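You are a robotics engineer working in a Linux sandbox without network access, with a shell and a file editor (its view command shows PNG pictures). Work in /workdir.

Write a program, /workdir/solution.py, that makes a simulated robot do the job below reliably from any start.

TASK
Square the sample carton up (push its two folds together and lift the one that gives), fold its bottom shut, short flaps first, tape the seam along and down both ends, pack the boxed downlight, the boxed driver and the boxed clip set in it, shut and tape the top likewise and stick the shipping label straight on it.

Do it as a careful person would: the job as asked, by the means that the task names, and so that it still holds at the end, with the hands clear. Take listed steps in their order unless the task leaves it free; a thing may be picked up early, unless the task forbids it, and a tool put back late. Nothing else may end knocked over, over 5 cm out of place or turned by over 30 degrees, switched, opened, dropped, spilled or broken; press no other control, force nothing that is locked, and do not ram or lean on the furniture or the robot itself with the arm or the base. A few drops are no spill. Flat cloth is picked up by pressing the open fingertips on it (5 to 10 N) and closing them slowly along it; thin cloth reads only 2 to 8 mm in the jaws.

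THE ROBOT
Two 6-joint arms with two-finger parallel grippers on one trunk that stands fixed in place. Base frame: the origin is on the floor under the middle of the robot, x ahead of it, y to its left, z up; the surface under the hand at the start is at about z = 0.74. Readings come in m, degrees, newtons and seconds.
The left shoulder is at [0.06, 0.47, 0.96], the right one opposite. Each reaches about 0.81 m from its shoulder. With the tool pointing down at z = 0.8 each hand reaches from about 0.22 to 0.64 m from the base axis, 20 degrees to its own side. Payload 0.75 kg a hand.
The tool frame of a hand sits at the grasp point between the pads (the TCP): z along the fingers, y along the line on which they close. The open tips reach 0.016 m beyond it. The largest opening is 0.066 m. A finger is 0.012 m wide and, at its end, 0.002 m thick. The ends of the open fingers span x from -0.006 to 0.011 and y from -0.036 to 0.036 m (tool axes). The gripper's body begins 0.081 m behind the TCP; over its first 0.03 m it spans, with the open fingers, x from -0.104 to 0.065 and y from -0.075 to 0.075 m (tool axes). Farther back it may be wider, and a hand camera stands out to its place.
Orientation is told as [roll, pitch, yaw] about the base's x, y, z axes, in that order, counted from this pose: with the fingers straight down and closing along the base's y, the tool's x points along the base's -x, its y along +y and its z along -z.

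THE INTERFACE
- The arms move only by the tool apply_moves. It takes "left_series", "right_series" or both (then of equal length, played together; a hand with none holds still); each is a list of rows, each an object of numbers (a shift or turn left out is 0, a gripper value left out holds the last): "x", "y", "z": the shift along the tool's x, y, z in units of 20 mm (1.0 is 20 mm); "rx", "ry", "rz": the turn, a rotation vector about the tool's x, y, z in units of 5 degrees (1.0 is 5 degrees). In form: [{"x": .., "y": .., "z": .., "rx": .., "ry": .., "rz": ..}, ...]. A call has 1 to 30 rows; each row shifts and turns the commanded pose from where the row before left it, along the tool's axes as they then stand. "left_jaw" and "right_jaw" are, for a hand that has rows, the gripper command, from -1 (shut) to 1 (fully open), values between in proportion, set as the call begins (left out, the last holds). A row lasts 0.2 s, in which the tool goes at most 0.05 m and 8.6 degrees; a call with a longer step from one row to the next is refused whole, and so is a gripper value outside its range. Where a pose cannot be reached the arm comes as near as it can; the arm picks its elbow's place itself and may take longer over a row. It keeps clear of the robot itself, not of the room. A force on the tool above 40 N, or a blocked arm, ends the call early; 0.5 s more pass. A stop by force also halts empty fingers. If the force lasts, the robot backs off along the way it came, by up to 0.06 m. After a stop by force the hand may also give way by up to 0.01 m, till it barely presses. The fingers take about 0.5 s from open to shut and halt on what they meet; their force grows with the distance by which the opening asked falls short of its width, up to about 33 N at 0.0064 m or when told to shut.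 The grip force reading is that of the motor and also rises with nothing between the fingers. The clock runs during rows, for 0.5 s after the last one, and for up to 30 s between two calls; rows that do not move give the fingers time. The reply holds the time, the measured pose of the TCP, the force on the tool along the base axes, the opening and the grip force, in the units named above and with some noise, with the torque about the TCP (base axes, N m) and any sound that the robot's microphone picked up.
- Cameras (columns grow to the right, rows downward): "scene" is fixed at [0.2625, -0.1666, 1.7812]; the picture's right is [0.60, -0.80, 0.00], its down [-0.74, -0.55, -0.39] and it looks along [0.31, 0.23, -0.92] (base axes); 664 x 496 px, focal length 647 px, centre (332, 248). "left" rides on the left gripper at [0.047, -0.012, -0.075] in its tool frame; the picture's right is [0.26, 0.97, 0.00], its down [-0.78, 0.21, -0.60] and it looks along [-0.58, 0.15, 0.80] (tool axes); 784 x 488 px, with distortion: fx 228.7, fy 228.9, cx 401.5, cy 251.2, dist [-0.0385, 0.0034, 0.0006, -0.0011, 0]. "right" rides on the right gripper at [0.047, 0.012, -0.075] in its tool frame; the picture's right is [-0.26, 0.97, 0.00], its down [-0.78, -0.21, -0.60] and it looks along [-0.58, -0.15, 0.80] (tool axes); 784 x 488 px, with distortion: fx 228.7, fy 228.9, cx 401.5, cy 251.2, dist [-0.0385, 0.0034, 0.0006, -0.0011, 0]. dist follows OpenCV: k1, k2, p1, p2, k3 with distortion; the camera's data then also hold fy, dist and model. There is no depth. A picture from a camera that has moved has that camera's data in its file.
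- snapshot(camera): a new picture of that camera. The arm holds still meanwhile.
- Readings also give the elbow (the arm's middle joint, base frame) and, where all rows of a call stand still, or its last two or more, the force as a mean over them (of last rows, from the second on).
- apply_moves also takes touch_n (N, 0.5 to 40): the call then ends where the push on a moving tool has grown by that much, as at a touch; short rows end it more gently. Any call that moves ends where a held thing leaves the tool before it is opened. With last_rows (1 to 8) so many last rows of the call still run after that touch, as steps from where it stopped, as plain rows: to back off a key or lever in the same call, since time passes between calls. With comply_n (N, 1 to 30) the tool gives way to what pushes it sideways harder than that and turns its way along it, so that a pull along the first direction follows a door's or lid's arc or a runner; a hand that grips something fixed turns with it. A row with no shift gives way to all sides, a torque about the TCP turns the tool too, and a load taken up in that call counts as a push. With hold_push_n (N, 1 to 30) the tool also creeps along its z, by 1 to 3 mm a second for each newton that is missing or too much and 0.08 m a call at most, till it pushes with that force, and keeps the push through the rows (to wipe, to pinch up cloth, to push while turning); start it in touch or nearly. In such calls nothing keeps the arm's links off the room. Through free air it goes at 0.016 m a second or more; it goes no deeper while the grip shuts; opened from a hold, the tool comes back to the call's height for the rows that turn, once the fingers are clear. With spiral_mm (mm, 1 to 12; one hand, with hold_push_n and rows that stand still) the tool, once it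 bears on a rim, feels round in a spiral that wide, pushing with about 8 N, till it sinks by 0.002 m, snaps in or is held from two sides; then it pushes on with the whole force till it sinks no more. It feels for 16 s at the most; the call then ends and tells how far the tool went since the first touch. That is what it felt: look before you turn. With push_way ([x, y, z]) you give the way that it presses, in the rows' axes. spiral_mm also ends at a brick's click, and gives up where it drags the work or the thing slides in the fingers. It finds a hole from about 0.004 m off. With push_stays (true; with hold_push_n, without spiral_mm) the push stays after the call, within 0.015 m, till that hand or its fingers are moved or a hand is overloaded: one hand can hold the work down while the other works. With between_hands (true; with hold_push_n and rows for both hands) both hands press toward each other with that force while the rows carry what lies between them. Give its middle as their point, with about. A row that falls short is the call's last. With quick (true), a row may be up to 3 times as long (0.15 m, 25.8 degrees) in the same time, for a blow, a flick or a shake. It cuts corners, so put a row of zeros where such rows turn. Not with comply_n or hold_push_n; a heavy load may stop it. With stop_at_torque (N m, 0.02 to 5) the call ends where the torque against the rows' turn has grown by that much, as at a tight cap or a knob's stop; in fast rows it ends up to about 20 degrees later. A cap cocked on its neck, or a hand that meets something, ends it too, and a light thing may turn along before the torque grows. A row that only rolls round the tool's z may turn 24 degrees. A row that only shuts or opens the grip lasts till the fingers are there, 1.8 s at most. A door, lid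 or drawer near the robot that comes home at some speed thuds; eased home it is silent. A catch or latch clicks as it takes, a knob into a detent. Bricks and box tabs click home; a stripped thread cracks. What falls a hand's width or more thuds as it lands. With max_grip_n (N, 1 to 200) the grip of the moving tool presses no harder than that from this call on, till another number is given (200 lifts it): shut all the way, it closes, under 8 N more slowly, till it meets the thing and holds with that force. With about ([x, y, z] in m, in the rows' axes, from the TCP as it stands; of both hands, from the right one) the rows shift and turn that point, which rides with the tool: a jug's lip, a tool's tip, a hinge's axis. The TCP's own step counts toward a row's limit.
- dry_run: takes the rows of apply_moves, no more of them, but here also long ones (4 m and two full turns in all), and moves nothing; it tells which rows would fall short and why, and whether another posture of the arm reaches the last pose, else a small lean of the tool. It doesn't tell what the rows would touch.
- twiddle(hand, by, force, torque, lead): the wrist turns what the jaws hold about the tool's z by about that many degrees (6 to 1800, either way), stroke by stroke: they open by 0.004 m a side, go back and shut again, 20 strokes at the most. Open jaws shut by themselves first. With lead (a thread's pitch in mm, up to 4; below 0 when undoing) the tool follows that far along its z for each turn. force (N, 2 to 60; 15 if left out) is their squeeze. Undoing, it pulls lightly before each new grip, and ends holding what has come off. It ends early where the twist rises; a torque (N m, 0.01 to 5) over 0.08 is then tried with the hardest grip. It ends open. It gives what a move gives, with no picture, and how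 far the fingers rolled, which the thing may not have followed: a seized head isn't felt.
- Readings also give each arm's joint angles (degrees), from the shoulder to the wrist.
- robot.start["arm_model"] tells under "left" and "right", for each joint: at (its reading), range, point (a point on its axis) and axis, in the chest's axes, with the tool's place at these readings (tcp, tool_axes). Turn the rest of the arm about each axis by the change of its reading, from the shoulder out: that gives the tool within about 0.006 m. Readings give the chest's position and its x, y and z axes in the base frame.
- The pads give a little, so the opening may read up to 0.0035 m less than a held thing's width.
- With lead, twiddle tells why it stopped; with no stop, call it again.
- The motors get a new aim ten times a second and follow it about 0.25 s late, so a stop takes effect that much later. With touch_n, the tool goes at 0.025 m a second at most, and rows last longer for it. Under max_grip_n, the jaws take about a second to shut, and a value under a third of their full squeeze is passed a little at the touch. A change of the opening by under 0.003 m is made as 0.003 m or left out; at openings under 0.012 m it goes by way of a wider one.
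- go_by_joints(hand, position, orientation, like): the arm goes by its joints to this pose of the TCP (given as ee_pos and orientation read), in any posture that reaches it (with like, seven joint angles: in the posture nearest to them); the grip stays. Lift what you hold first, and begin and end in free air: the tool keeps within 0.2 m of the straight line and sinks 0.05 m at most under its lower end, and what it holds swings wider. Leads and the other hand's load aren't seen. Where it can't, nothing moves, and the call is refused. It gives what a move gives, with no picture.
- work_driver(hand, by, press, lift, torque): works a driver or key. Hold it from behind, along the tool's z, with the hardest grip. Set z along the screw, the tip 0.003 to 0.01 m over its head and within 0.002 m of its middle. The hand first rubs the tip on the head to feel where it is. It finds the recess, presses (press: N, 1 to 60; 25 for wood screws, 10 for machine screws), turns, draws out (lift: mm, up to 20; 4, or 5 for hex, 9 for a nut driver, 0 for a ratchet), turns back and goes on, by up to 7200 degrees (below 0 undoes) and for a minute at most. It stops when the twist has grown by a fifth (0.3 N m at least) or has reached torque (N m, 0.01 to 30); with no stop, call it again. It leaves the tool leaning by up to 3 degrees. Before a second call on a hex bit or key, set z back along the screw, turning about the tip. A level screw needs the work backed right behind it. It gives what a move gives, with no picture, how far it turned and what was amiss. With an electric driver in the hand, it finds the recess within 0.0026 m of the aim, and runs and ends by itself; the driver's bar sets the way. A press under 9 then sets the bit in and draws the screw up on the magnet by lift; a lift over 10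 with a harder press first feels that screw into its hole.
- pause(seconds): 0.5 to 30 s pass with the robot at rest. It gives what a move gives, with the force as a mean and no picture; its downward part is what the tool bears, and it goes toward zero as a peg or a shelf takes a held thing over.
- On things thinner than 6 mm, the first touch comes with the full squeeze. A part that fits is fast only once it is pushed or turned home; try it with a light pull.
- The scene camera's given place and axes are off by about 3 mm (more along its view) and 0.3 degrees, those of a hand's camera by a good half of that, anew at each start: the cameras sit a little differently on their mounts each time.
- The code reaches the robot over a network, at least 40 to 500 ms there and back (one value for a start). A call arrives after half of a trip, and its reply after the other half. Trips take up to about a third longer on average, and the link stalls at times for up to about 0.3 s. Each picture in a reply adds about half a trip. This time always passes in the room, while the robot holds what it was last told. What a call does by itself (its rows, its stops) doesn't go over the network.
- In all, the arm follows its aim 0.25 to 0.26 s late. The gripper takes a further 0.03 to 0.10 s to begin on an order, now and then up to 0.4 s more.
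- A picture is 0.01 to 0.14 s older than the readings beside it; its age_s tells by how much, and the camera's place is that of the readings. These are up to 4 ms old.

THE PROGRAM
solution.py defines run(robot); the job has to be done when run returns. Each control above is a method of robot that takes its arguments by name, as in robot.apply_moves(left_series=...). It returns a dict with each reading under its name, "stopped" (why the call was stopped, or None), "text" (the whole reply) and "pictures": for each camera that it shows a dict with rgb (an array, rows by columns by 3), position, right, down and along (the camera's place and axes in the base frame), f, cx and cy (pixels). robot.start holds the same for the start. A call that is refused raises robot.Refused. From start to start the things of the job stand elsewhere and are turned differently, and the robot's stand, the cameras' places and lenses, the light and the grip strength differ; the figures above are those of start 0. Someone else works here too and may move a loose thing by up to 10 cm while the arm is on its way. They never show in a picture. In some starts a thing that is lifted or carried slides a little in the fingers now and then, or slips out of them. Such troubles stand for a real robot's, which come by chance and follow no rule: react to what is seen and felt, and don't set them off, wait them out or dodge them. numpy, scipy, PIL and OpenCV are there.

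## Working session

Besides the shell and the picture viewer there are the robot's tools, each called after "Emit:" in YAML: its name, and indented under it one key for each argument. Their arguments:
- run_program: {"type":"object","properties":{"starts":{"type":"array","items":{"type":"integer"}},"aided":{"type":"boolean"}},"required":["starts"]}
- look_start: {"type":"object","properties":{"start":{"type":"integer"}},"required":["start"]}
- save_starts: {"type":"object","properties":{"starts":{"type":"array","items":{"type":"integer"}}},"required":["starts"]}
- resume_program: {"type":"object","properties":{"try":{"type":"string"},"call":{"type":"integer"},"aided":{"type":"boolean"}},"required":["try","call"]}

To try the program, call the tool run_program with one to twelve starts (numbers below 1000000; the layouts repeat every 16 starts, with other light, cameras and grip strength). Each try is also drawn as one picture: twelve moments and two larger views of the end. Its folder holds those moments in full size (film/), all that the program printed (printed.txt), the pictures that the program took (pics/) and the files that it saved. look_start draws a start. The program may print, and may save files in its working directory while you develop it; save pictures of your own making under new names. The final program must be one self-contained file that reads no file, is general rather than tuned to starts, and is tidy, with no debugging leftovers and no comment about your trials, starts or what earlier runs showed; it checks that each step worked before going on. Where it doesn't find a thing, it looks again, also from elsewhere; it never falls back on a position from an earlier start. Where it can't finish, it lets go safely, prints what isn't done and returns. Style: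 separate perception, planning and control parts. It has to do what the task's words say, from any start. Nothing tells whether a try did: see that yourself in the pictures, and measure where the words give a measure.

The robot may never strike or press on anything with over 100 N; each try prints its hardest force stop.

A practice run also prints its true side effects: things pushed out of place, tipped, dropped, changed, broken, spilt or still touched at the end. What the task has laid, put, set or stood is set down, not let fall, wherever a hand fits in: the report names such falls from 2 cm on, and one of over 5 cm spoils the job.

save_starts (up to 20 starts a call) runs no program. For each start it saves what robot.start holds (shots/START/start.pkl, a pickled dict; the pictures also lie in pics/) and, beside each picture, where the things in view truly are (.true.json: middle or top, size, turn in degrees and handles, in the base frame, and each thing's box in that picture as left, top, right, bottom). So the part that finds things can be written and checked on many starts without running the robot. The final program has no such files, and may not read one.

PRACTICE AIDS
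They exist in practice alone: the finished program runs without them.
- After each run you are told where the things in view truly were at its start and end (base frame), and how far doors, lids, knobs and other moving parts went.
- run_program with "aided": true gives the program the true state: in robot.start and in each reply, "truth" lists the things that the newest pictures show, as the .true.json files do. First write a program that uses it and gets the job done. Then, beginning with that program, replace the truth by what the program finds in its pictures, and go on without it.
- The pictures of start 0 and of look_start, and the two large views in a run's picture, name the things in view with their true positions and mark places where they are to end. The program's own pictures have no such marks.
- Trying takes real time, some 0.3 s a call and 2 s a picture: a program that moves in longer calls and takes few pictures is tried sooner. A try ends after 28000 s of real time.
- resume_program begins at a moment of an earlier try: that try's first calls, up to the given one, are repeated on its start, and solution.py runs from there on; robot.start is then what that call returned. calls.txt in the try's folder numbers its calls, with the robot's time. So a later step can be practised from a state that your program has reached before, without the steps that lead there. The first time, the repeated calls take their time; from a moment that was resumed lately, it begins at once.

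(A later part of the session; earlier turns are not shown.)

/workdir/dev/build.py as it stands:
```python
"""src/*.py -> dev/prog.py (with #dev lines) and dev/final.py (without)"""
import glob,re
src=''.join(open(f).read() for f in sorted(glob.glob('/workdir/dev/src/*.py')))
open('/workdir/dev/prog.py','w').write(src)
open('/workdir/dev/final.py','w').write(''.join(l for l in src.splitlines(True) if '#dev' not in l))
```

```bash
cd /workdir; for f in 048 052 053; do echo "#### $f"; cat dev/exp/$f.py; done; cat dev/cmodel.py
```

```text
#### 048
import sys; sys.path.insert(0,'/workdir/dev')
from rig0 import *
ROLLER=np.array([0.1425,-0.0515,0]); NOSE=np.array([0.147,-0.058,-0.029])
@safe
def run(robot):
    g=Rig(robot); D=DOWN_AXES; tip=np.array([0,0,0.015])
    g.T('a'); m,F=upframe(g)
    c=np.array([0.428,-0.428,0.769]); G0=turn(Z,-16)
    Rg=D@turn(Z,180); pg=np.array([-0.050,-0.017,-0.008])
    def rel(tag):
        g.T(tag); t=g.thing('red tape gun'); p,R=g.pose('right'); G=R@Rg.T
        print('    centre off',((np.array(t['centre'])-(p-G@pg))@G*1000).round(),'handle off',((np.array(t['handles'][0])-(p+G@(np.array([-0.094,-0.017,0])-pg)))@G*1000).round(),t.get('yaw'),t.get('tilt'),'roller',(1000*(p+G@(ROLLER-pg)-m)@F).round(),g.r['right_wrist_force'],g.r['right_ft_torque'],[x for x in g.truth if 'tape' in x['name'] and 'gun' not in x['name']])
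    g.joints('right',c+G0@pg+Z*0.13,G0@turn(X,14)@Rg,like=[7,0,130,-165,-45,15]); g.grip('right',1,1)
    g.go('right',c+G0@pg,G0@turn(X,7)@Rg,step=0.015)
    g.grip('right',-1,5)
    n=c+G0@NOSE
    def up(s):
        G=turn(Z,-20*s)@G0@turn(Y,35*s)@turn(X,7+58*s); return n+G@(pg-NOSE)+Z*0.008*min(1,s*4),G@Rg
    g.path(deg=5,right=[up(s) for s in np.linspace(0.1,1,10)]); rel('rolled')
    def gun(x,z,phi,y=0):
        G=F@turn(Z,180)@turn(Y,phi)@np.column_stack([X,Z,-Y]); return m+F@[x,y,0.054+z]+G@(pg-ROLLER),G@Rg
    g.path(right=[(g.cmd['right'][0]+np.array([-0.02,0.04,0.05]),None),gun(-0.22,-0.04,105),gun(-0.16,-0.045,105)]); rel('near'); g.mark('gun ready')
    for x in (-0.142,-0.136,-0.130,-0.124): g.go('right',*gun(x,-0.045,105),step=0.004); rel('x%d'%(-x*1000))
    for z in (-0.025,-0.005): g.go('right',*gun(-0.126,z,105),step=0.004); rel('z%d'%(-z*1000))
    g.path(step=0.004,right=[gun(-0.122,0.006,100),gun(-0.112,0.008,95)]); rel('edge')
    g.path(step=0.006,right=[gun(-0.06,0.008,90)]); rel('top'); g.mark('top')
#### 052
import sys; sys.path.insert(0,'/workdir/dev')
from rig0 import *
@safe
def run(robot):
    g=Rig(robot); D=DOWN_AXES; tip=np.array([0,0,0.015])
    g.T('a'); m,F=upframe(g); m=m+Z*0.054
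    def rel(tag):
        g.snap('scene',tag); r=(true_roller(g)-m)@F
        print(tag,'true',(1000*r).round(),'read',(1000*(read_roller(g)-m)@F).round(),'bias',(bias*1000).round(),g.r['right_wrist_force'],g.r['right_ft_torque'],g.r['right_opening'],'mid',(1000*g.mid()).round(),g.ang['fb'],g.ang['bb']); return r
    def gun(P,phi):
        G=F@turn(Z,180)@turn(Y,phi)@np.column_stack([X,Z,-Y]); return m+F@P+G@(PG-ROLLER),G@RG
    bias=np.array([0,0,0.05])
    def to(tag,x,z,phi,servo=(1,1,1),off=(0,0,0),step=0.006):
        P=np.array([x,0,z]); g.go('right',*gun(P+bias+off,phi),step=step); r=rel(tag); bias[:]+=0.7*(P-r)*servo
    to('n1',-0.165,-0.05,100); to('n2',-0.160,-0.05,100)
    W=0.1345
    to('w0',-W,-0.05,100,(0,1,1),(0.015,0,0)); to('w1',-W,-0.03,100,(0,1,1),(0.015,0,0)); to('w2',-W,-0.01,98,(0,1,1),(0.015,0,0))
    to('w3',-W,0.010,95,(0,1,0),(0.015,0,0))
    to('t0',-0.10,0.010,90,(0,1,0),(0.005,0,-0.015)); to('t1',-0.06,0.010,85,(1,1,0),(0,0,-0.03)); to('t2',-0.03,0.010,80,(1,1,0),(0,0,-0.03))
    g.go('left',g.cmd['left'][0]+Z*0.04); R=lean(80,40,0)
    g.path(jaw={'left':-1},left=[(m+F@[0.03,-0.068,0.04]-R@tip,R),(m+F@[0.0,-0.068,0.01]-R@tip,R)]); g.go('left',m+F@[0.0,-0.068,-0.003]-R@tip,step=0.004); rel('side'); g.mem['bias']=bias.copy(); g.mark('side')
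    to('t3',0.02,0.010,75,(1,1,0),(0,0,-0.03)); to('t4',0.07,0.010,68,(1,1,0),(0,0,-0.03)); to('t5',0.11,0.010,62,(1,1,0),(0,0,-0.025))
    to('e0',W+0.003,0.0,58,(0,1,0),(0,0,-0.015)); to('e1',W,-0.02,55,(0,1,1),(-0.012,0,-0.015)); to('e2',W,-0.035,52,(0,1,1),(-0.015,0,-0.015)); to('e3',W,-0.055,50,(0,1,1),(-0.015,0,-0.015))
    to('o1',W+0.03,-0.05,50,(0,0,0)); to('o2',W+0.03,0.08,60,(0,0,0)); to('o3',-0.20,0.08,85,(0,0,0),step=0.03)
    g.go('left',g.cmd['left'][0]+Z*0.06); g.go('left',np.array([0.22,0.18,1.0]),tool_axes([0.45,-0.6,-0.6],x=-Z)); g.snap('left','far'); g.snap('scene','end'); g.mark('taped')
#### 053
import sys; sys.path.insert(0,'/workdir/dev')
from rig0 import *
@safe
def run(robot):
    g=Rig(robot); D=DOWN_AXES; tip=np.array([0,0,0.015])
    g.T('a'); m,F=upframe(g); m=m+Z*0.054
    def rel(tag):
        g.snap('scene',tag); r=(true_roller(g)-m)@F; t=g.thing('red tape gun'); a=(np.array(t['handles'][0])-t['centre'])@F
        print(tag,'true',(1000*r).round(),'phi %.0f'%(math.degrees(math.atan2(a[2],a[0]))+10.3),'read',(1000*(read_roller(g)-m)@F).round(),g.r['right_wrist_force'],g.r['right_ft_torque'],g.r['right_opening'],g.r['right_grip_force'],'mid',(1000*g.mid()).round()); return r
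    def gun(P,phi):
        G=F@turn(Z,180)@turn(Y,phi)@np.column_stack([X,Z,-Y]); return m+F@P+G@(PG-ROLLER),G@RG
    bias=np.array([-0.012,-0.003,0.058])
    def to(tag,x,z,phi,twist=0,servo=(1,1,1),off=(0,0,0),step=0.006):
        P=np.array([x,0,z]); p,R=gun(P+bias+off,phi); g.go('right',p,R@turn(Z,twist),step=step,deg=2); r=rel(tag); bias[:]+=0.6*(P-r)*servo
    to('n1',-0.165,-0.045,95); to('n2',-0.160,-0.045,95)
    W=0.1345
    for k,tw in enumerate((0,5,10,15,20,25,30)):
        to('w%d'%tw,-W,-0.045+0.012*(k%2),95,tw,(0,0,0),(0.012,0,0))
    for tw in (15,0): to('b%d'%tw,-W,-0.045,95,tw,(0,0,0),(0.012,0,0))
    to('off',-0.165,-0.045,95,0,(0,0,0)); g.snap('right','offR')
    G=turn(Z,-16)@turn(Y,25)@turn(X,75)
    g.go('right',np.array([0.53,-0.20,1.04]),G@RG); g.snap('right','v1'); g.say('v',['right'],q=True)
from base import *
L,W,T=0.24,0.17,0.0035
FL=0.086
HH={'front':0.0505,'back':0.0505,'left':0.047,'right':0.047}
def walls(th):
    """wall -> (centre, along, inward normal, length); frame: origin front wall centre, x to top, y left, z inward"""
    d=np.array([0,-math.cos(math.radians(th)),math.sin(math.radians(th))]); n=np.cross(X,d)
    A=np.array([0,L/2,T/2]); B=np.array([0,-L/2,T/2])
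    return {'front':(np.zeros(3),Y,Z,L),'back':((A+B)/2+W*d+Z*T/2,Y,-Z,L),
            'left':(A+W/2*d-n*T/2,d,n,W),'right':(B+W/2*d+n*T/2,d,-n,W)}
def centres(th,ang):
    out={}
    for w,(c,a,n,l) in walls(th).items():
        out['sample carton'+('' if w=='front' else ' %s wall'%w)]=c
        for e,s in (('top',1),('bottom',-1)):
            f=math.radians(ang.get(w[0]+e[0],0))
            out['sample carton %s %s flap'%(w,e)]=c+X*s*HH[w]+FL/2*(X*s*math.cos(f)+n*math.sin(f))
    return out
def cpose(truth,ang):
    """updates ang; returns (origin, axes, rms)"""
    for t in truth:
        n=t['name'].split()
        if 'carton' in n and 'now' in t:
            if n[-1]=='wall': ang['th']=180-t['now'] if n[2]=='back' else t['now']
            else: ang[n[2][0]+n[3][0]]=t['now']
    m=centres(ang.get('th',2),ang); P=[];Q=[];U=[];V=[]
    for t in truth:
        if t['name'] in m:
            P.append(m[t['name']]); Q.append(t['centre'])
    if len(P)<3: return None
    P=np.array(P);Q=np.array(Q)
    R=Rotation.align_vectors(Q-Q.mean(0),P-P.mean(0))[0].as_matrix(); o=Q.mean(0)-R@P.mean(0)
    return o,R,np.sqrt(((P@R.T+o-Q)**2).sum(1).mean())
```

View /workdir/pics/ortho16.png

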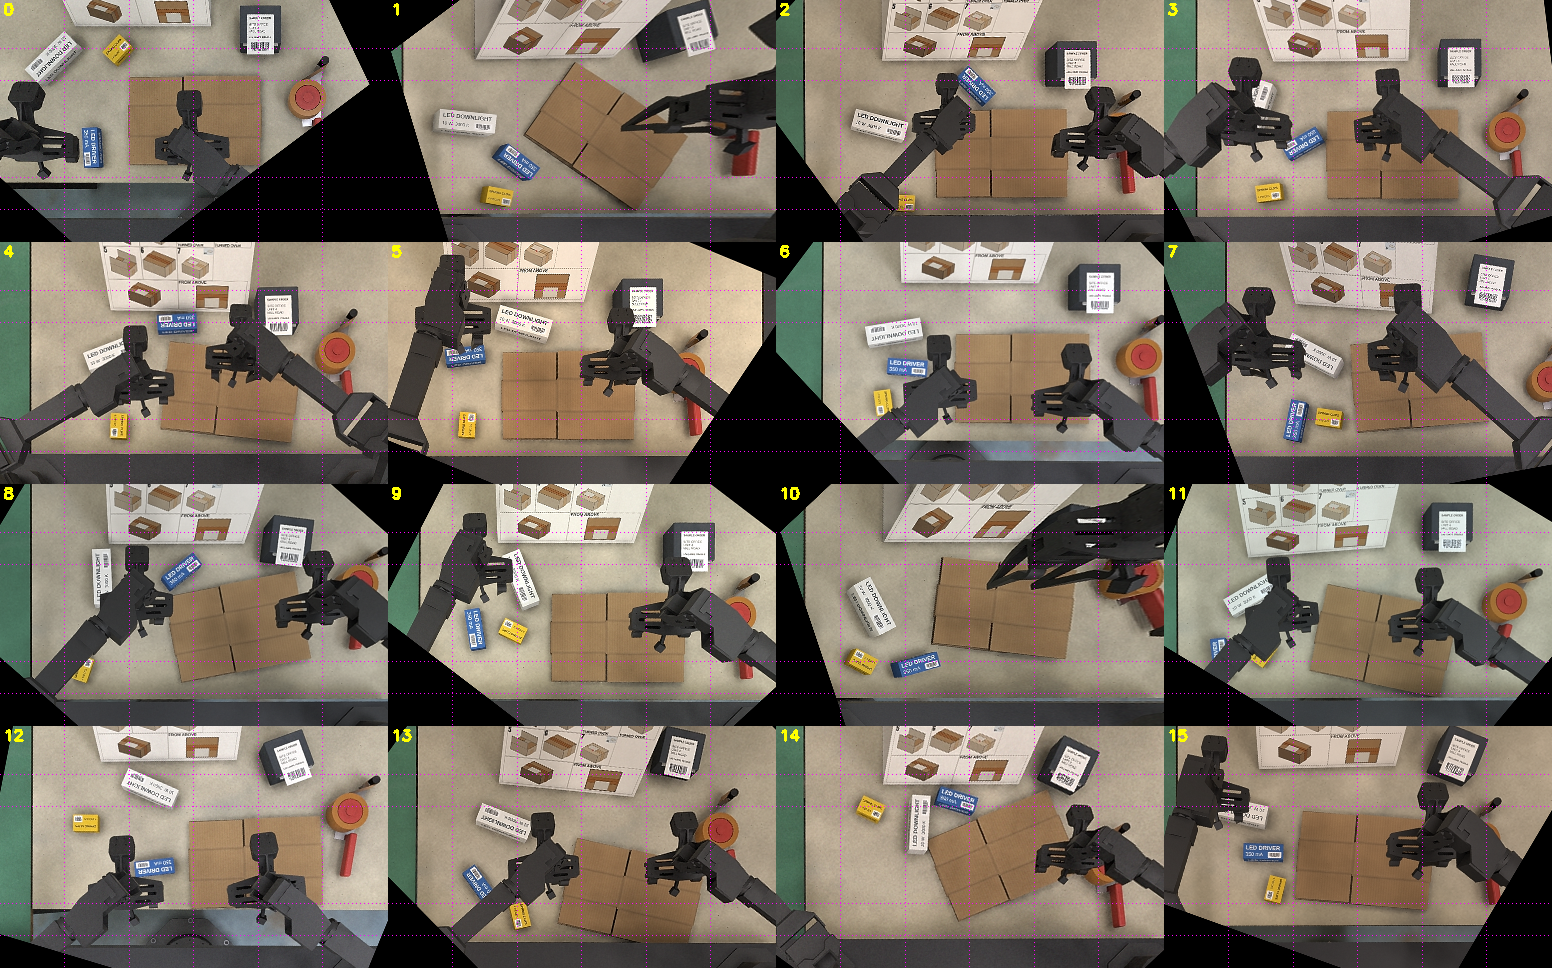

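```bash
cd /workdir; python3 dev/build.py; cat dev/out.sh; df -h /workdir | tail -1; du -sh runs
```

```text
#!/bin/bash
d=$(ls -d /workdir/runs/${1:-}* | tail -1); echo $d
python3 - $d ${2:-170} <<'P'
import sys,re
d=sys.argv[1]; calls=[l.split() for l in open(d+'/calls.txt')]
for l in open(d+'/log.txt'):
    l=l.rstrip().replace('np.float64','')
    if l.startswith('MARK'):
        t=l.split()[-1]; l+=' call '+','.join(c[0] for c in calls if c[1]==t and c[3]=='apply_moves')
    l=re.sub(r'\[ +','[',re.sub(r' +',' ',l)); print(l[:int(sys.argv[2])])
P
/dev/vda        252G  3.2G   78G   4% /
1.7G	runs
```

Emit:
run_program:
  starts: [11,3,6,7,9,13]
  aided: true

```text
start 11: the program ran to its end; ended at 171 s after 95 calls; force stops 1, the hardest at 44 N; side effects: order is still touched; picture: runs/057_start11/film.png
truly, at the start (base frame, m): sample carton middle [0.378, 0.009, 0.742], turned -102.0 degrees; boxed downlight middle [0.495, 0.324, 0.761], turned -60.0 degrees; sample carton inside top [0.334, 0.018, 0.828], turned -102.0 degrees; boxed driver middle [0.305, 0.422, 0.756], turned 6.0 degrees; boxed clip set middle [0.321, 0.292, 0.755], turned -37.0 degrees; shipping label middle [0.66, -0.255, 0.815], turned -91.0 degrees; sample carton back wall middle [0.343, -0.158, 0.752], turned to 178.0 degrees (shut 90.0, open 0.0); sample carton back bottom flap middle [0.251, -0.138, 0.752], turned to 0.0 degrees (shut 90.0, open 0.0); sample carton left wall middle [0.385, 0.043, 0.749], turned to 2.0 degrees (shut 90.0, open 0.0); sample carton back top flap middle [0.434, -0.177, 0.752], turned to 0.0 degrees (shut 90.0, open 0.0); sample carton front bottom flap middle [0.286, 0.028, 0.742], turned to 0.0 degrees (shut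 90.0, open 0.0); sample carton left bottom flap middle [0.297, 0.062, 0.749], turned to 0.0 degrees (shut 90.0, open 0.0); sample carton front top flap middle [0.469, -0.011, 0.742], turned to 0.0 degrees (shut 90.0, open 0.0); sample carton left top flap middle [0.473, 0.024, 0.749], turned to 0.0 degrees (shut 90.0, open 0.0); leaflet middle [0.727, 0.136, 0.873], turned -86.0 degrees; red tape gun middle [0.428, -0.428, 0.769], turned -16.0 degrees
truly, at the end (base frame, m): sample carton middle [0.38, 0.0, 0.742], turned -89.0 degrees; boxed downlight middle [0.495, 0.324, 0.761], turned -60.0 degrees; sample carton inside top [0.335, -0.001, 0.829], turned -89.0 degrees; boxed driver middle [0.305, 0.422, 0.756], turned 6.0 degrees; boxed clip set middle [0.321, 0.292, 0.755], turned -37.0 degrees; shipping label middle [0.66, -0.255, 0.815], turned -91.0 degrees; sample carton left wall middle [0.379, 0.036, 0.749], turned to 2.2 degrees (shut 90.0, open 0.0); sample carton right wall middle [0.384, -0.205, 0.745], turned to 2.3 degrees (shut 90.0, open 0.0); sample carton left bottom flap middle [0.289, 0.034, 0.75], turned to 0.0 degrees (shut 90.0, open 0.0); sample carton left top flap middle [0.469, 0.037, 0.749], turned to 0.1 degrees (shut 90.0, open 0.0); sample carton back wall middle [0.383, -0.169, 0.752], turned to 177.7 degrees (shut 90.0, open 0.0); sample carton right bottom flap middle [0.294, -0.206, 0.745], turned to 0.0 degrees (shut 90.0, open 0.0); sample carton back bottom flap middle [0.289, -0.171, 0.752], turned to 0.2 degrees (shut 90.0, open 0.0); sample carton front bottom flap middle [0.286, -0.001, 0.742], turned to 0.1 degrees (shut 90.0, open 0.0); red tape gun middle [0.428, -0.428, 0.769], turned -16.0 degrees; sample carton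 front top flap middle [0.474, 0.002, 0.742], turned to 0.2 degrees (shut 90.0, open 0.0)
truly, parts that move: sample carton back wall turns from 90 (shut) to 0 (open) degrees: 178 at the start, 175.6 to 178 on the way, 177.7 at the end; sample carton back bottom flap turns from 90 (shut) to 0 (open) degrees: 0 at the start, 0 to 0.2 on the way, 0.2 at the end; sample carton left wall turns from 90 (shut) to 0 (open) degrees: 2 at the start, 2 to 4.4 on the way, 2.2 at the end; sample carton back top flap turns from 90 (shut) to 0 (open) degrees: 0 at the start, 0 to 0 on the way, 0 at the end; sample carton front bottom flap turns from 90 (shut) to 0 (open) degrees: 0 at the start, 0 to 0.1 on the way, 0.1 at the end; sample carton left bottom flap turns from 90 (shut) to 0 (open) degrees: 0 at the start, 0 to 0 on the way, 0 at the end; sample carton front top flap turns from 90 (shut) to 0 (open) degrees: 0 at the start, 0 to 0.2 on the way, 0.2 at the end; sample carton left top flap turns from 90 (shut) to 0 (open) degrees: 0 at the start, 0 to 0.1 on the way, 0.1 at the end

start 3: the program ran to its end; ended at 169 s after 97 calls; force stops 1, the hardest at 44 N; side effects: order is still touched; picture: runs/057_start3/film.png
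truly, at the start (base frame, m): sample carton middle [0.375, -0.019, 0.742], turned -90.0 degrees; boxed downlight middle [0.511, 0.307, 0.761], turned -18.0 degrees; sample carton inside top [0.33, -0.019, 0.828], turned -90.0 degrees; boxed driver middle [0.406, 0.17, 0.756], turned 120.0 degrees; boxed clip set middle [0.256, 0.273, 0.755], turned -83.0 degrees; shipping label middle [0.61, -0.304, 0.815], turned -90.0 degrees; sample carton back wall middle [0.375, -0.189, 0.752], turned to 178.0 degrees (shut 90.0, open 0.0); sample carton back bottom flap middle [0.281, -0.189, 0.752], turned to 0.0 degrees (shut 90.0, open 0.0); sample carton front bottom flap middle [0.281, -0.019, 0.742], turned to 0.0 degrees (shut 90.0, open 0.0); sample carton left wall middle [0.375, 0.016, 0.749], turned to 2.0 degrees (shut 90.0, open 0.0); sample carton left bottom flap middle [0.285, 0.016, 0.749], turned to 0.0 degrees (shut 90.0, open 0.0); sample carton back top flap middle [0.469, -0.189, 0.752], turned to 0.0 degrees (shut 90.0, open 0.0); sample carton front top flap middle [0.469, -0.019, 0.742], turned to 0.0 degrees (shut 90.0, open 0.0); sample carton left top flap middle [0.465, 0.016, 0.749], turned to 0.0 degrees (shut 90.0, open 0.0); red tape gun middle [0.399, -0.457, 0.769], turned 5.0 degrees; label feeder middle [0.636, -0.304, 0.777], turned -90.0 degrees
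truly, at the end (base frame, m): boxed downlight middle [0.511, 0.307, 0.761], turned -18.0 degrees; sample carton inside top [0.332, -0.017, 0.828], turned -90.0 degrees; boxed driver middle [0.363, 0.319, 0.756], turned 90.0 degrees; boxed clip set middle [0.256, 0.273, 0.755], turned -83.0 degrees; shipping label middle [0.61, -0.304, 0.815], turned -90.0 degrees; sample carton left wall middle [0.377, 0.018, 0.749], turned to 2.0 degrees (shut 90.0, open 0.0); sample carton left top flap middle [0.467, 0.019, 0.749], turned to 0.0 degrees (shut 90.0, open 0.0); sample carton left bottom flap middle [0.287, 0.018, 0.749], turned to 0.0 degrees (shut 90.0, open 0.0); sample carton back wall middle [0.377, -0.187, 0.752], turned to 178.0 degrees (shut 90.0, open 0.0); sample carton right bottom flap middle [0.287, -0.222, 0.745], turned to -0.0 degrees (shut 90.0, open 0.0); red tape gun middle [0.399, -0.457, 0.769], turned 5.0 degrees; sample carton back bottom flap middle [0.283, -0.187, 0.751], turned to 0.1 degrees (shut 90.0, open 0.0); sample carton front top flap middle [0.471, -0.017, 0.742], turned to 0.0 degrees (shut 90.0, open 0.0); sample carton front bottom flap middle [0.283, -0.017, 0.742], turned to 0.0 degrees (shut 90.0, open 0.0); sample carton back top flap middle [0.471, -0.186, 0.751], turned to 0.1 degrees (shut 90.0, open 0.0); label feeder middle [0.636, -0.304, 0.777], turned -90.0 degrees
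truly, parts that move: sample carton back wall turns from 90 (shut) to 0 (open) degrees: 178 at the start, 178 to 178 on the way, 178 at the end; sample carton back bottom flap turns from 90 (shut) to 0 (open) degrees: 0 at the start, 0 to 0.1 on the way, 0.1 at the end; sample carton front bottom flap turns from 90 (shut) to 0 (open) degrees: 0 at the start, 0 to 0 on the way, 0 at the end; sample carton left wall turns from 90 (shut) to 0 (open) degrees: 2 at the start, 2 to 2 on the way, 2 at the end; sample carton left bottom flap turns from 90 (shut) to 0 (open) degrees: 0 at the start, 0 to 0 on the way, 0 at the end; sample carton back top flap turns from 90 (shut) to 0 (open) degrees: 0 at the start, 0 to 0.1 on the way, 0.1 at the end; sample carton front top flap turns from 90 (shut) to 0 (open) degrees: 0 at the start, 0 to 0 on the way, 0 at the end; sample carton left top flap turns from 90 (shut) to 0 (open) degrees: 0 at the start, 0 to 0 on the way, 0 at the end

start 6: the program ran to its end; ended at 123 s after 63 calls; force stops 0; side effects: none; picture: runs/057_start6/film.png
truly, at the start (base frame, m): sample carton middle [0.425, -0.069, 0.742], turned -90.0 degrees; boxed downlight middle [0.558, 0.236, 0.761], turned 100.0 degrees; sample carton inside top [0.38, -0.069, 0.828], turned -90.0 degrees; boxed driver middle [0.455, 0.196, 0.756], turned -94.0 degrees; boxed clip set middle [0.348, 0.267, 0.755], turned -172.0 degrees; shipping label middle [0.66, -0.354, 0.815], turned -90.0 degrees; sample carton back bottom flap middle [0.331, -0.239, 0.752], turned to 0.0 degrees (shut 90.0, open 0.0); sample carton front bottom flap middle [0.331, -0.069, 0.742], turned to 0.0 degrees (shut 90.0, open 0.0); sample carton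 left bottom flap middle [0.335, -0.034, 0.749], turned to 0.0 degrees (shut 90.0, open 0.0); sample carton back wall middle [0.425, -0.239, 0.752], turned to 178.0 degrees (shut 90.0, open 0.0); sample carton left wall middle [0.425, -0.034, 0.749], turned to 2.0 degrees (shut 90.0, open 0.0); sample carton back top flap middle [0.519, -0.239, 0.752], turned to 0.0 degrees (shut 90.0, open 0.0); sample carton front top flap middle [0.519, -0.069, 0.742], turned to 0.0 degrees (shut 90.0, open 0.0); sample carton left top flap middle [0.515, -0.034, 0.749], turned to 0.0 degrees (shut 90.0, open 0.0)
truly, at the end (base frame, m): sample carton middle [0.425, -0.069, 0.742], turned -90.0 degrees; boxed downlight middle [0.558, 0.236, 0.761], turned 100.0 degrees; sample carton inside top [0.38, -0.069, 0.828], turned -90.0 degrees; boxed driver middle [0.455, 0.196, 0.756], turned -94.0 degrees; boxed clip set middle [0.348, 0.267, 0.755], turned -172.0 degrees; shipping label middle [0.66, -0.354, 0.815], turned -90.0 degrees; red tape gun middle [0.449, -0.507, 0.769], turned 5.0 degrees; sample carton right bottom flap middle [0.335, -0.274, 0.745], turned to -0.0 degrees (shut 90.0, open 0.0)
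truly, parts that move: sample carton back bottom flap turns from 90 (shut) to 0 (open) degrees: 0 at the start, 0 to 0 on the way, 0 at the end; sample carton front bottom flap turns from 90 (shut) to 0 (open) degrees: 0 at the start, 0 to 0 on the way, 0 at the end; sample carton left bottom flap turns from 90 (shut) to 0 (open) degrees: 0 at the start, 0 to 0 on the way, 0 at the end; sample carton back wall turns from 90 (shut) to 0 (open) degrees: 178 at the start, 178 to 178 on the way, 178 at the end; sample carton left wall turns from 90 (shut) to 0 (open) degrees: 2 at the start, 2 to 2 on the way, 2 at the end; sample carton back top flap turns from 90 (shut) to 0 (open) degrees: 0 at the start, 0 to 0 on the way, 0 at the end; sample carton front top flap turns from 90 (shut) to 0 (open) degrees: 0 at the start, 0 to 0 on the way, 0 at the end; sample carton left top flap turns from 90 (shut) to 0 (open) degrees: 0 at the start, 0 to 0 on the way, 0 at the end

start 7: the program ran to its end; ended at 277 s after 158 calls; force stops 0; side effects: order is still touched; picture: runs/057_start7/film.png
truly, at the start (base frame, m): sample carton middle [0.407, -0.105, 0.742], turned -85.0 degrees; boxed downlight middle [0.489, 0.127, 0.761], turned 63.0 degrees; sample carton inside top [0.362, -0.109, 0.828], turned -85.0 degrees; boxed driver middle [0.293, 0.184, 0.756], turned -12.0 degrees; boxed clip set middle [0.301, 0.083, 0.755], turned -99.0 degrees; shipping label middle [0.67, -0.392, 0.815], turned -99.0 degrees; sample carton front bottom flap middle [0.313, -0.113, 0.742], turned to 0.0 degrees (shut 90.0, open 0.0); sample carton left bottom flap middle [0.314, -0.078, 0.749], turned to 0.0 degrees (shut 90.0, open 0.0); sample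 carton back bottom flap middle [0.327, -0.283, 0.752], turned to 0.0 degrees (shut 90.0, open 0.0); sample carton left wall middle [0.404, -0.07, 0.749], turned to 2.0 degrees (shut 90.0, open 0.0); sample carton back wall middle [0.421, -0.275, 0.752], turned to 178.0 degrees (shut 90.0, open 0.0); sample carton left top flap middle [0.493, -0.063, 0.749], turned to 0.0 degrees (shut 90.0, open 0.0); sample carton front top flap middle [0.5, -0.098, 0.742], turned to 0.0 degrees (shut 90.0, open 0.0); sample carton back top flap middle [0.514, -0.267, 0.752], turned to 0.0 degrees (shut 90.0, open 0.0)
truly, at the end (base frame, m): boxed downlight middle [0.564, 0.3, 0.761], turned 120.0 degrees; sample carton inside top [0.35, -0.008, 0.828], turned -91.0 degrees; boxed driver middle [0.29, 0.299, 0.756], turned 0.0 degrees; boxed clip set middle [0.44, 0.299, 0.755], turned -180.0 degrees; shipping label middle [0.67, -0.392, 0.815], turned -99.0 degrees; sample carton left wall middle [0.394, 0.027, 0.752], turned to 4.7 degrees (shut 90.0, open 0.0); sample carton right wall middle [0.392, -0.214, 0.748], turned to 4.7 degrees (shut 90.0, open 0.0); sample carton left bottom flap middle [0.305, 0.027, 0.752], turned to 0.0 degrees (shut 90.0, open 0.0); sample carton back wall middle [0.392, -0.178, 0.759], turned to 175.3 degrees (shut 90.0, open 0.0); sample carton left top flap middle [0.484, 0.026, 0.752], turned to 0.0 degrees (shut 90.0, open 0.0); sample carton right bottom flap middle [0.302, -0.213, 0.748], turned to 0.1 degrees (shut 90.0, open 0.0); sample carton back bottom flap middle [0.299, -0.177, 0.759], turned to 0.0 degrees (shut 90.0, open 0.0); sample carton front bottom flap middle [0.3, -0.008, 0.742], turned to 0.1 degrees (shut 90.0, open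 0.0); sample carton front top flap middle [0.488, -0.01, 0.742], turned to 0.0 degrees (shut 90.0, open 0.0); sample carton back top flap middle [0.486, -0.179, 0.759], turned to 0.0 degrees (shut 90.0, open 0.0); red tape gun middle [0.374, -0.59, 0.769], turned 13.0 degrees
truly, parts that move: sample carton front bottom flap turns from 90 (shut) to 0 (open) degrees: 0 at the start, 0 to 0.1 on the way, 0.1 at the end; sample carton left bottom flap turns from 90 (shut) to 0 (open) degrees: 0 at the start, 0 to 0 on the way, 0 at the end; sample carton back bottom flap turns from 90 (shut) to 0 (open) degrees: 0 at the start, 0 to 0 on the way, 0 at the end; sample carton left wall turns from 90 (shut) to 0 (open) degrees: 2 at the start, 2 to 5.2 on the way, 4.7 at the end; sample carton back wall turns from 90 (shut) to 0 (open) degrees: 178 at the start, 174.8 to 178 on the way, 175.3 at the end; sample carton left top flap turns from 90 (shut) to 0 (open) degrees: 0 at the start, 0 to 0 on the way, 0 at the end; sample carton front top flap turns from 90 (shut) to 0 (open) degrees: 0 at the start, 0 to 0 on the way, 0 at the end; sample carton back top flap turns from 90 (shut) to 0 (open) degrees: 0 at the start, 0 to 0 on the way, 0 at the end

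start 9: the program ran to its end; ended at 385 s after 191 calls; force stops 0; side effects: none; picture: runs/057_start9/film.png
truly, at the start (base frame, m): sample carton middle [0.375, -0.019, 0.742], turned -90.0 degrees; boxed downlight middle [0.545, 0.195, 0.761], turned -158.0 degrees; sample carton inside top [0.33, -0.019, 0.828], turned -90.0 degrees; boxed driver middle [0.396, 0.333, 0.756], turned -171.0 degrees; boxed clip set middle [0.391, 0.218, 0.755], turned 64.0 degrees; shipping label middle [0.61, -0.304, 0.815], turned -90.0 degrees; sample carton back wall middle [0.375, -0.189, 0.752], turned to 178.0 degrees (shut 90.0, open 0.0); sample carton back bottom flap middle [0.281, -0.189, 0.752], turned to 0.0 degrees (shut 90.0, open 0.0); sample carton front bottom flap middle [0.281, -0.019, 0.742], turned to 0.0 degrees (shut 90.0, open 0.0); sample carton left wall middle [0.375, 0.016, 0.749], turned to 2.0 degrees (shut 90.0, open 0.0); sample carton left bottom flap middle [0.285, 0.016, 0.749], turned to 0.0 degrees (shut 90.0, open 0.0); sample carton back top flap middle [0.469, -0.189, 0.752], turned to 0.0 degrees (shut 90.0, open 0.0); sample carton front top flap middle [0.469, -0.019, 0.742], turned to 0.0 degrees (shut 90.0, open 0.0); sample carton left top flap middle [0.465, 0.016, 0.749], turned to 0.0 degrees (shut 90.0, open 0.0); leaflet middle [0.764, 0.056, 0.873], turned -90.0 degrees; label feeder middle [0.636, -0.304, 0.777], turned -90.0 degrees
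truly, at the end (base frame, m): sample carton middle [0.38, 0.061, 0.742], turned -94.0 degrees; boxed downlight middle [0.56, 0.302, 0.761], turned 120.0 degrees; sample carton inside top [0.335, 0.064, 0.828], turned -94.0 degrees; boxed driver middle [0.396, 0.333, 0.756], turned -171.0 degrees; boxed clip set middle [0.26, 0.303, 0.755], turned 0.0 degrees; shipping label middle [0.61, -0.304, 0.815], turned -90.0 degrees; red tape gun middle [0.399, -0.457, 0.769], turned 5.0 degrees
truly, parts that move: sample carton back wall turns from 90 (shut) to 0 (open) degrees: 178 at the start, 178 to 178 on the way, 178 at the end; sample carton back bottom flap turns from 90 (shut) to 0 (open) degrees: 0 at the start, 0 to 0.2 on the way, 0.2 at the end; sample carton front bottom flap turns from 90 (shut) to 0 (open) degrees: 0 at the start, 0 to 0.2 on the way, 0.1 at the end; sample carton left wall turns from 90 (shut) to 0 (open) degrees: 2 at the start, 2 to 2 on the way, 2 at the end; sample carton left bottom flap turns from 90 (shut) to 0 (open) degrees: 0 at the start, 0 to 0.1 on the way, 0.1 at the end; sample carton back top flap turns from 90 (shut) to 0 (open) degrees: 0 at the start, 0 to 0.3 on the way, 0.3 at the end; sample carton front top flap turns from 90 (shut) to 0 (open) degrees: 0 at the start, 0 to 0.3 on the way, 0.1 at the end; sample carton left top flap turns from 90 (shut) to 0 (open) degrees: 0 at the start, 0 to 0.1 on the way, 0.1 at the end

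start 13: the program ran to its end; ended at 195 s after 119 calls; force stops 1, the hardest at 42 N; side effects: order back is still touched; picture: runs/057_start13/film.png
truly, at the start (base frame, m): sample carton middle [0.35, -0.073, 0.742], turned -103.0 degrees; boxed downlight middle [0.545, 0.239, 0.761], turned 69.0 degrees; sample carton inside top [0.306, -0.063, 0.828], turned -103.0 degrees; boxed driver middle [0.356, 0.312, 0.756], turned 36.0 degrees; boxed clip set middle [0.263, 0.189, 0.755], turned -166.0 degrees; shipping label middle [0.723, -0.276, 0.815], turned -102.0 degrees; sample carton back wall middle [0.312, -0.239, 0.752], turned to 178.0 degrees (shut 90.0, open 0.0); sample carton left wall middle [0.357, -0.039, 0.749], turned to 2.0 degrees (shut 90.0, open 0.0); sample carton front bottom flap middle [0.258, -0.052, 0.742], turned to 0.0 degrees (shut 90.0, open 0.0); sample carton back bottom flap middle [0.22, -0.218, 0.752], turned to 0.0 degrees (shut 90.0, open 0.0); sample carton left bottom flap middle [0.27, -0.019, 0.749], turned to 0.0 degrees (shut 90.0, open 0.0); sample carton front top flap middle [0.441, -0.094, 0.742], turned to 0.0 degrees (shut 90.0, open 0.0); sample carton back top flap middle [0.403, -0.259, 0.752], turned to 0.0 degrees (shut 90.0, open 0.0); sample carton left top flap middle [0.445, -0.059, 0.749], turned to 0.0 degrees (shut 90.0, open 0.0); red tape gun middle [0.482, -0.422, 0.769], turned 10.0 degrees
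truly, at the end (base frame, m): boxed downlight middle [0.56, 0.302, 0.761], turned 0.0 degrees; sample carton inside top [0.304, -0.065, 0.833], turned -102.0 degrees; boxed driver middle [0.356, 0.312, 0.756], turned 36.0 degrees; boxed clip set middle [0.257, 0.362, 0.755], turned -150.0 degrees; shipping label middle [0.723, -0.276, 0.815], turned -102.0 degrees; sample carton left wall middle [0.355, -0.037, 0.754], turned to 2.0 degrees (shut 90.0, open 0.0); sample carton left bottom flap middle [0.267, -0.019, 0.754], turned to -0.0 degrees (shut 90.0, open 0.0); sample carton back wall middle [0.314, -0.238, 0.75], turned to 178.0 degrees (shut 90.0, open 0.0); sample carton back bottom flap middle [0.222, -0.219, 0.75], turned to 0.0 degrees (shut 90.0, open 0.0); sample carton front bottom flap middle [0.256, -0.052, 0.746], turned to 0.1 degrees (shut 90.0, open 0.0); sample carton left top flap middle [0.443, -0.055, 0.754], turned to 0.0 degrees (shut 90.0, open 0.0); sample carton front top flap middle [0.44, -0.09, 0.746], turned to -0.0 degrees (shut 90.0, open 0.0); sample carton back top flap middle [0.406, -0.257, 0.75], turned to 0.0 degrees (shut 90.0, open 0.0); red tape gun middle [0.482, -0.422, 0.769], turned 10.0 degrees; leaflet middle [0.751, 0.037, 0.873], turned -95.0 degrees
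truly, parts that move: sample carton back wall turns from 90 (shut) to 0 (open) degrees: 178 at the start, 178 to 178 on the way, 178 at the end; sample carton left wall turns from 90 (shut) to 0 (open) degrees: 2 at the start, 2 to 2 on the way, 2 at the end; sample carton front bottom flap turns from 90 (shut) to 0 (open) degrees: 0 at the start, 0 to 0.1 on the way, 0.1 at the end; sample carton back bottom flap turns from 90 (shut) to 0 (open) degrees: 0 at the start, 0 to 0 on the way, 0 at the end; sample carton left bottom flap turns from 90 (shut) to 0 (open) degrees: 0 at the start, 0 to 0 on the way, -0 at the end; sample carton front top flap turns from 90 (shut) to 0 (open) degrees: 0 at the start, 0 to 0 on the way, -0 at the end; sample carton back top flap turns from 90 (shut) to 0 (open) degrees: 0 at the start, 0 to 0 on the way, 0 at the end; sample carton left top flap turns from 90 (shut) to 0 (open) degrees: 0 at the start, 0 to 0 on the way, 0 at the end
```

```bash
cd /workdir; cat > dev/logs.sh <<'E'
#!/bin/bash
# logs.sh RUN [grep-pattern] [width]
for d in $(ls -d /workdir/runs/${1}*); do echo "## $(basename $d)"; grep -E "${2:-.}" $d/log.txt | sed -E 's/np.float64//g; s/ +/ /g; s/\[ /[/g; s/ \]/]/g; s#/workdir/dev/##g' | cut -c1-${3:-230}; done
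E
chmod +x dev/logs.sh; dev/logs.sh 057_start11; dev/logs.sh 057_start9; dev/logs.sh 057_start6; dev/logs.sh 057_start13 'press|STOP|EXC|slid|cal|table'
```

```text
## 057_start11
62/96 cal [365.8 -72.6 78.4] 0.92 [-0.5 0.1 -0.1 -0. -0.1 4.3] [-0.1 0.3 0.2 -0.6 -2.1 -1.9]
62/96 C flat est [366 -73 746] yaw 78.4 th 2 up [0 0 0 0] | true [360 -74 747] yaw 78.0 top [98 -21 0] th=2
62/96 table 0.19200000000000006 0.560000000000001 0.6440000000000005
63/112 === MARK before make_room
67/115 C flat est [366 -73 746] yaw 78.4 th 2 up [0 0 0 0] | true [360 -74 747] yaw 78.0 top [98 -21 0] th=2
76/133 press l [372 99 753] miss [1 -1 6 -1 0 0] F [2 0 15] op 0 q [50 41 87 0 52 34] | r [302 -232 752] miss [0 1 5 0 0 0] F [-2 -3 25] op 0 q [44 22 123 1 36 57] |
77/136 slid l [356 89 750] miss [1 9 3 1 0 1] F [-7 11 17] op 0 q [53 42 85 0 54 49] | r [346 -248 754] miss [-9 12 7 0 0 2] F [-10 0 23] op 0 q [37 25 118 2 39 37] |
84/149 C flat est [383 -86 746] yaw 90.3 th 2 up [0 0 0 0] | true [360 -74 747] yaw 78.0 top [98 -21 0] th=2
85/150 === MARK before square_up
94/168 C squeezed est [383 -86 746] yaw 90.3 th 2 up [0 0 0 0] | true [378 -85 747] yaw 90.0 top [100 0 0] th=2
94/168 l [380 122 742] miss [-2 0 1 0 1 1] F [-1 18 11] op 0 q [38 35 109 55 29 -13] | r [383 -292 745] miss [-1 2 0 1 1 -2] F [-2 -20 5] op 0 q [24 26 119 17 34 14] |
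95/171 STOPPED stopped in row 12 (left hand): the force on the tool passed its limit at 44 N (the readings are from after the stop); the commanded pose is now the measured one
95/171 TEXT apply_moves stops so far: 1, the hardest at 44 N
95/171 EXC File "prog.py", line 1584, in square_up
 rig.move(**placed(ground, squeeze[4:]), speed=0.02)
 ~~~~~~~~^^^^^^^^^^^^^^^^^^^^^^^^^^^^^^^^^^^^^^^^^^^
 File "prog.py", line 1333, in move
 self.check(self.call("apply_moves", **series), arms)
 ~~~~~~~~~~^^^^^^^^^^^^^^^^^^^^^^^^^^^^^^^^^^^^^^^^^^
 File "prog.py", line 1342, in check
 raise Trouble(f"a move was stopped: {reply['stopped']}")
prog.Trouble: a move was stopped: stopped in row 12 (left hand): the force on the tool passed its limit at 44 N (the readings are from after the stop); the commanded pose is now the measured one
95/171 END real 115 s
## 057_start9
62/95 cal [376.7 -106.3 90.1] 0.98 [-1.1 0.1 -0.5 2.9 1.6 0.4] [0.9 0. 0.1 -2.6 -1.8 1.1]
62/95 C flat est [377 -106 746] yaw 90.1 th 2 up [0 0 0 0] | true [375 -104 747] yaw 90.0 top [100 0 0] th=2
62/95 table 0.18800000000000006 0.496000000000001 0.6760000000000005
63/111 === MARK before make_room
67/117 T est [392. 215. 755.] 64 boxed clip set [391 218 755] yaw 64.0 tilt 0
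72/125 at clip set l [396 214 752] miss [3 -2 6 0 -1 0] F [2 0 2] op 66 q [39 32 105 -3 42 102] |
74/128 has clip set l [393 215 835] miss [1 -1 -1 0 0 0] F [1 1 -3] op 48 q [39 22 102 -3 55 102] |
82/139 T est [261. 300. 755.] 0 boxed clip set [260 303 755] yaw 0.0 tilt 0
86/144 T est [545. 193. 761.] 22 boxed downlight [545 195 761] yaw -158.0 tilt 0
91/152 at downlight l [548 193 760] miss [3 1 2 0 -1 0] F [1 1 1] op 66 q [31 54 58 -3 66 52] |
93/155 has downlight l [542 197 832] miss [-3 4 -16 1 1 0] F [1 0 -5] op 55 q [31 48 55 -3 76 52] |
103/169 T est [561. 299. 761.] -60 boxed downlight [560 302 761] yaw 120.0 tilt 0
107/175 C flat est [377 -106 746] yaw 90.1 th 2 up [0 0 0 0] | true [375 -104 745] yaw 90.0 top [100 0 0] th=2
116/193 press l [347 64 752] miss [1 0 5 0 0 0] F [-1 4 17] op 0 q [56 43 82 -3 53 55] | r [348 -277 752] miss [1 -1 5 0 0 0] F [-4 -2 27] op 0 q [32 23 121 3 37 32] |
117/195 slid l [344 66 756] miss [-11 -14 9 -2 -1 -1] F [-2 -6 14] op 0 q [56 41 85 -2 51 53] | r [354 -275 750] miss [-1 -15 3 -1 1 -1] F [-11 -13 29] op 0 q [32 25 118 2 40 33] |
124/209 C flat est [384 -92 746] yaw 90.3 th 2 up [0 0 0 0] | true [375 -104 745] yaw 90.0 top [100 0 0] th=2
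125/210 === MARK before square_up
134/228 C squeezed est [384 -92 746] yaw 90.3 th 2 up [0 0 0 0] | true [376 -66 747] yaw 90.3 top [100 1 0] th=2
134/228 l [367 92 751] miss [-16 -24 10 -2 1 -1] F [-3 4 4] op 0 q [42 35 107 52 28 -7] | r [379 -272 750] miss [-7 28 5 3 1 -1] F [-2 -2 1] op 0 q [25 26 118 21 35 10] |
137/233 C popped est [384 -92 746] yaw 90.3 th 2 up [0 0 0 0] | true [366 -28 747] yaw 88.9 top [100 -2 0] th=2
137/233 l [322 42 762] miss [-61 -74 21 -6 3 -3] F [-1 3 1] op 0 q [49 35 106 59 28 -7] | r [354 -202 796] miss [-31 96 16 11 2 -2] F [0 0 -2] op 0 q [32 20 117 31 39 12] |
141/243 C arc est [384 -92 746] yaw 90.3 th 2 up [0 0 0 0] | true [370 -23 747] yaw 87.7 top [100 -4 0] th=2
141/243 l [368 91 752] miss [-15 -26 11 -2 0 -3] F [-2 -2 9] op 0 q [37 38 112 84 34 -43] | r [366 -142 905] miss [-19 25 4 4 2 1] F [-3 -3 0] op 0 q [44 20 89 7 70 41] |
145/249 C shifted est [384 -92 746] yaw 90.3 th 2 up [0 0 0 0] | true [373 -25 747] yaw 85.5 top [100 -8 0] th=2
145/249 l [380 45 756] miss [-5 -10 8 -1 0 -1] F [-2 3 2] op 0 q [42 41 103 79 31 -32] | r [384 -201 904] miss [-1 -1 1 0 0 0] F [3 4 0] op 0 q [39 17 94 2 71 39] |
149/256 C free est [384 -92 746] yaw 90.3 th 2 up [0 0 0 0] | true [373 -24 747] yaw 85.4 top [100 -8 0] th=2
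149/256 l [383 222 1018] miss [-2 2 -2 0 0 0] F [0 0 -2] op 0 q [25 -1 102 27 67 14] | r [384 -209 909] miss [-1 0 2 0 0 0] F [-2 -2 0] op 0 q [46 28 80 -14 93 49] |
152/263 C over est [384 -92 746] yaw 90.3 th 2 up [0 0 0 0] | true [373 -24 747] yaw 85.5 top [100 -8 0] th=2
152/263 l [384 222 1020] miss [-1 2 0 0 -1 0] F [1 -1 -1] op 0 q [25 -1 102 27 67 14] | r [385 -94 859] miss [0 -1 2 0 0 0] F [-5 -5 1] op 0 q [53 48 53 -9 97 53] |
162/325 C seen 43/136 doubt [0.8 9.8 0.2 3.4] est [374 -42 828] yaw 85.7 th 91 up [0 0 0 0] | true [373 -24 747] yaw 85.5 top [100 -8 0] th=2
163/326 === MARK before stand_up
165/328 posture [17. 15. 117. 104. 85. 137.] the left arm's joints cannot follow at [0.4 0.1 0.9]: [27. 32. 112. 111. 76. 176.]
174/348 C tumble 0 est [374 -42 828] yaw 85.7 th 91 up [0 0 0 0] | true [373 -24 747] yaw 85.5 top [100 -8 0] th=2
174/348 l [384 95 853] miss [0 1 -1 0 0 0] F [1 -2 -1] op 66 q [27 50 109 -71 -91 -71] | r [364 -177 852] miss [0 -1 -1 0 0 0] F [3 1 -4] op 0 q [14 47 125 113 96 -158] |
177/352 C tumble 1 est [374 -42 828] yaw 85.7 th 91 up [0 0 0 0] | true [373 -24 747] yaw 85.5 top [100 -8 0] th=2
177/352 l [342 52 852] miss [-41 -30 -1 0 0 -6] F [-3 2 3] op 66 q [34 50 108 -69 -90 -71] | r [337 -142 852] miss [-27 23 -2 0 0 5] F [-1 -1 1] op 0 q [21 47 125 115 95 -158] |
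181/363 C tumble 2 est [374 -42 828] yaw 85.7 th 91 up [0 0 0 0] | true [373 -24 747] yaw 85.5 top [100 -8 0] th=2
181/363 l [369 50 876] miss [-41 -33 -1 1 0 -6] F [-2 2 4] op 66 q [33 47 108 -67 -87 23] | r [373 -130 874] miss [-37 34 -2 -1 0 7] F [-3 0 3] op 0 q [20 45 114 108 92 -145] |
184/370 C tumble 3 est [374 -42 828] yaw 85.7 th 91 up [0 0 0 0] | true [373 -24 747] yaw 85.5 top [100 -8 0] th=2
184/370 l [408 175 1056] miss [-2 1 -4 0 0 0] F [0 0 -3] op 66 q [14 15 118 -79 -87 46] | r [407 -254 1056] miss [-3 0 -4 0 1 0] F [0 1 -2] op 0 q [-1 14 119 98 96 -118] |
190/383 C seen 69/213 doubt [0.3 2.1 0.2 0.5] est [328 -12 876] yaw 85.7 th 88 up [0 9 0 -2] | true [373 -24 747] yaw 85.5 top [100 -8 0] th=2
191/385 === MARK before end
191/385 END real 207 s
## 057_start6
62/107 cal [422.5 -154.1 89.9] 0.99 [-1. -0. 0.2 2.5 1.5 2.1] [0.1 -0.2 0.2 -0. 0. 0.2]
62/107 C flat est [422 -154 746] yaw 89.9 th 2 up [0 0 0 0] | true [425 -154 747] yaw 90.0 top [100 0 0] th=2
62/107 table 0.2360000000000001 0.45200000000000096 0.5600000000000004
63/123 === MARK before make_room
63/123 EXC step(); index+=1
 ~~~~^^
 File "prog.py", line 1498, in make_room
 for name in sorted(BOX_SIZES, key=lambda n: norm(self.scene.boxes[n].frame.origin - shoulder("left"))):
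 ~~~~~~^^^^^^^^^^^^^^^^^^^^^^^^^^^^^^^^^^^^^^^^^^^^^^^^^^^^^^^^^^^^^^^^^^^^^^^^^^^^^^^^^^^^
 File "prog.py", line 1498, in <lambda>
 for name in sorted(BOX_SIZES, key=lambda n: norm(self.scene.boxes[n].frame.origin - shoulder("left"))):
 ^^^^^^^^^^^^^^^^^^^^^^^^^
AttributeError: 'NoneType' object has no attribute 'frame'
63/123 END real 101 s
## 057_start13
62/98 cal [333.4 -157.1 77.3] 0.89 [-0.7 -0.1 -0. 2.4 -0.2 2.9] [0.5 0.6 -0.6 -2.2 0.1 -2.7]
62/98 table 0.18800000000000006 0.504000000000001 0.6880000000000005
118/194 press l [344 13 757] miss [2 -2 10 -1 0 0] F [-1 1 16] op 0 q [59 50 67 -3 62 43] | r [266 -318 750] miss [0 -2 3 0 0 0] F [-3 -4 30] op 0 q [36 14 141 1 25 52] |
119/195 STOPPED stopped in row 3 (right hand): the force on the tool passed its limit at 42 N (the readings are from after the stop); the commanded pose is now the measured one
119/195 EXC File "prog.py", line 1568, in slide_flat_carton
 self.check(self.call("apply_moves", **series), arms)
```

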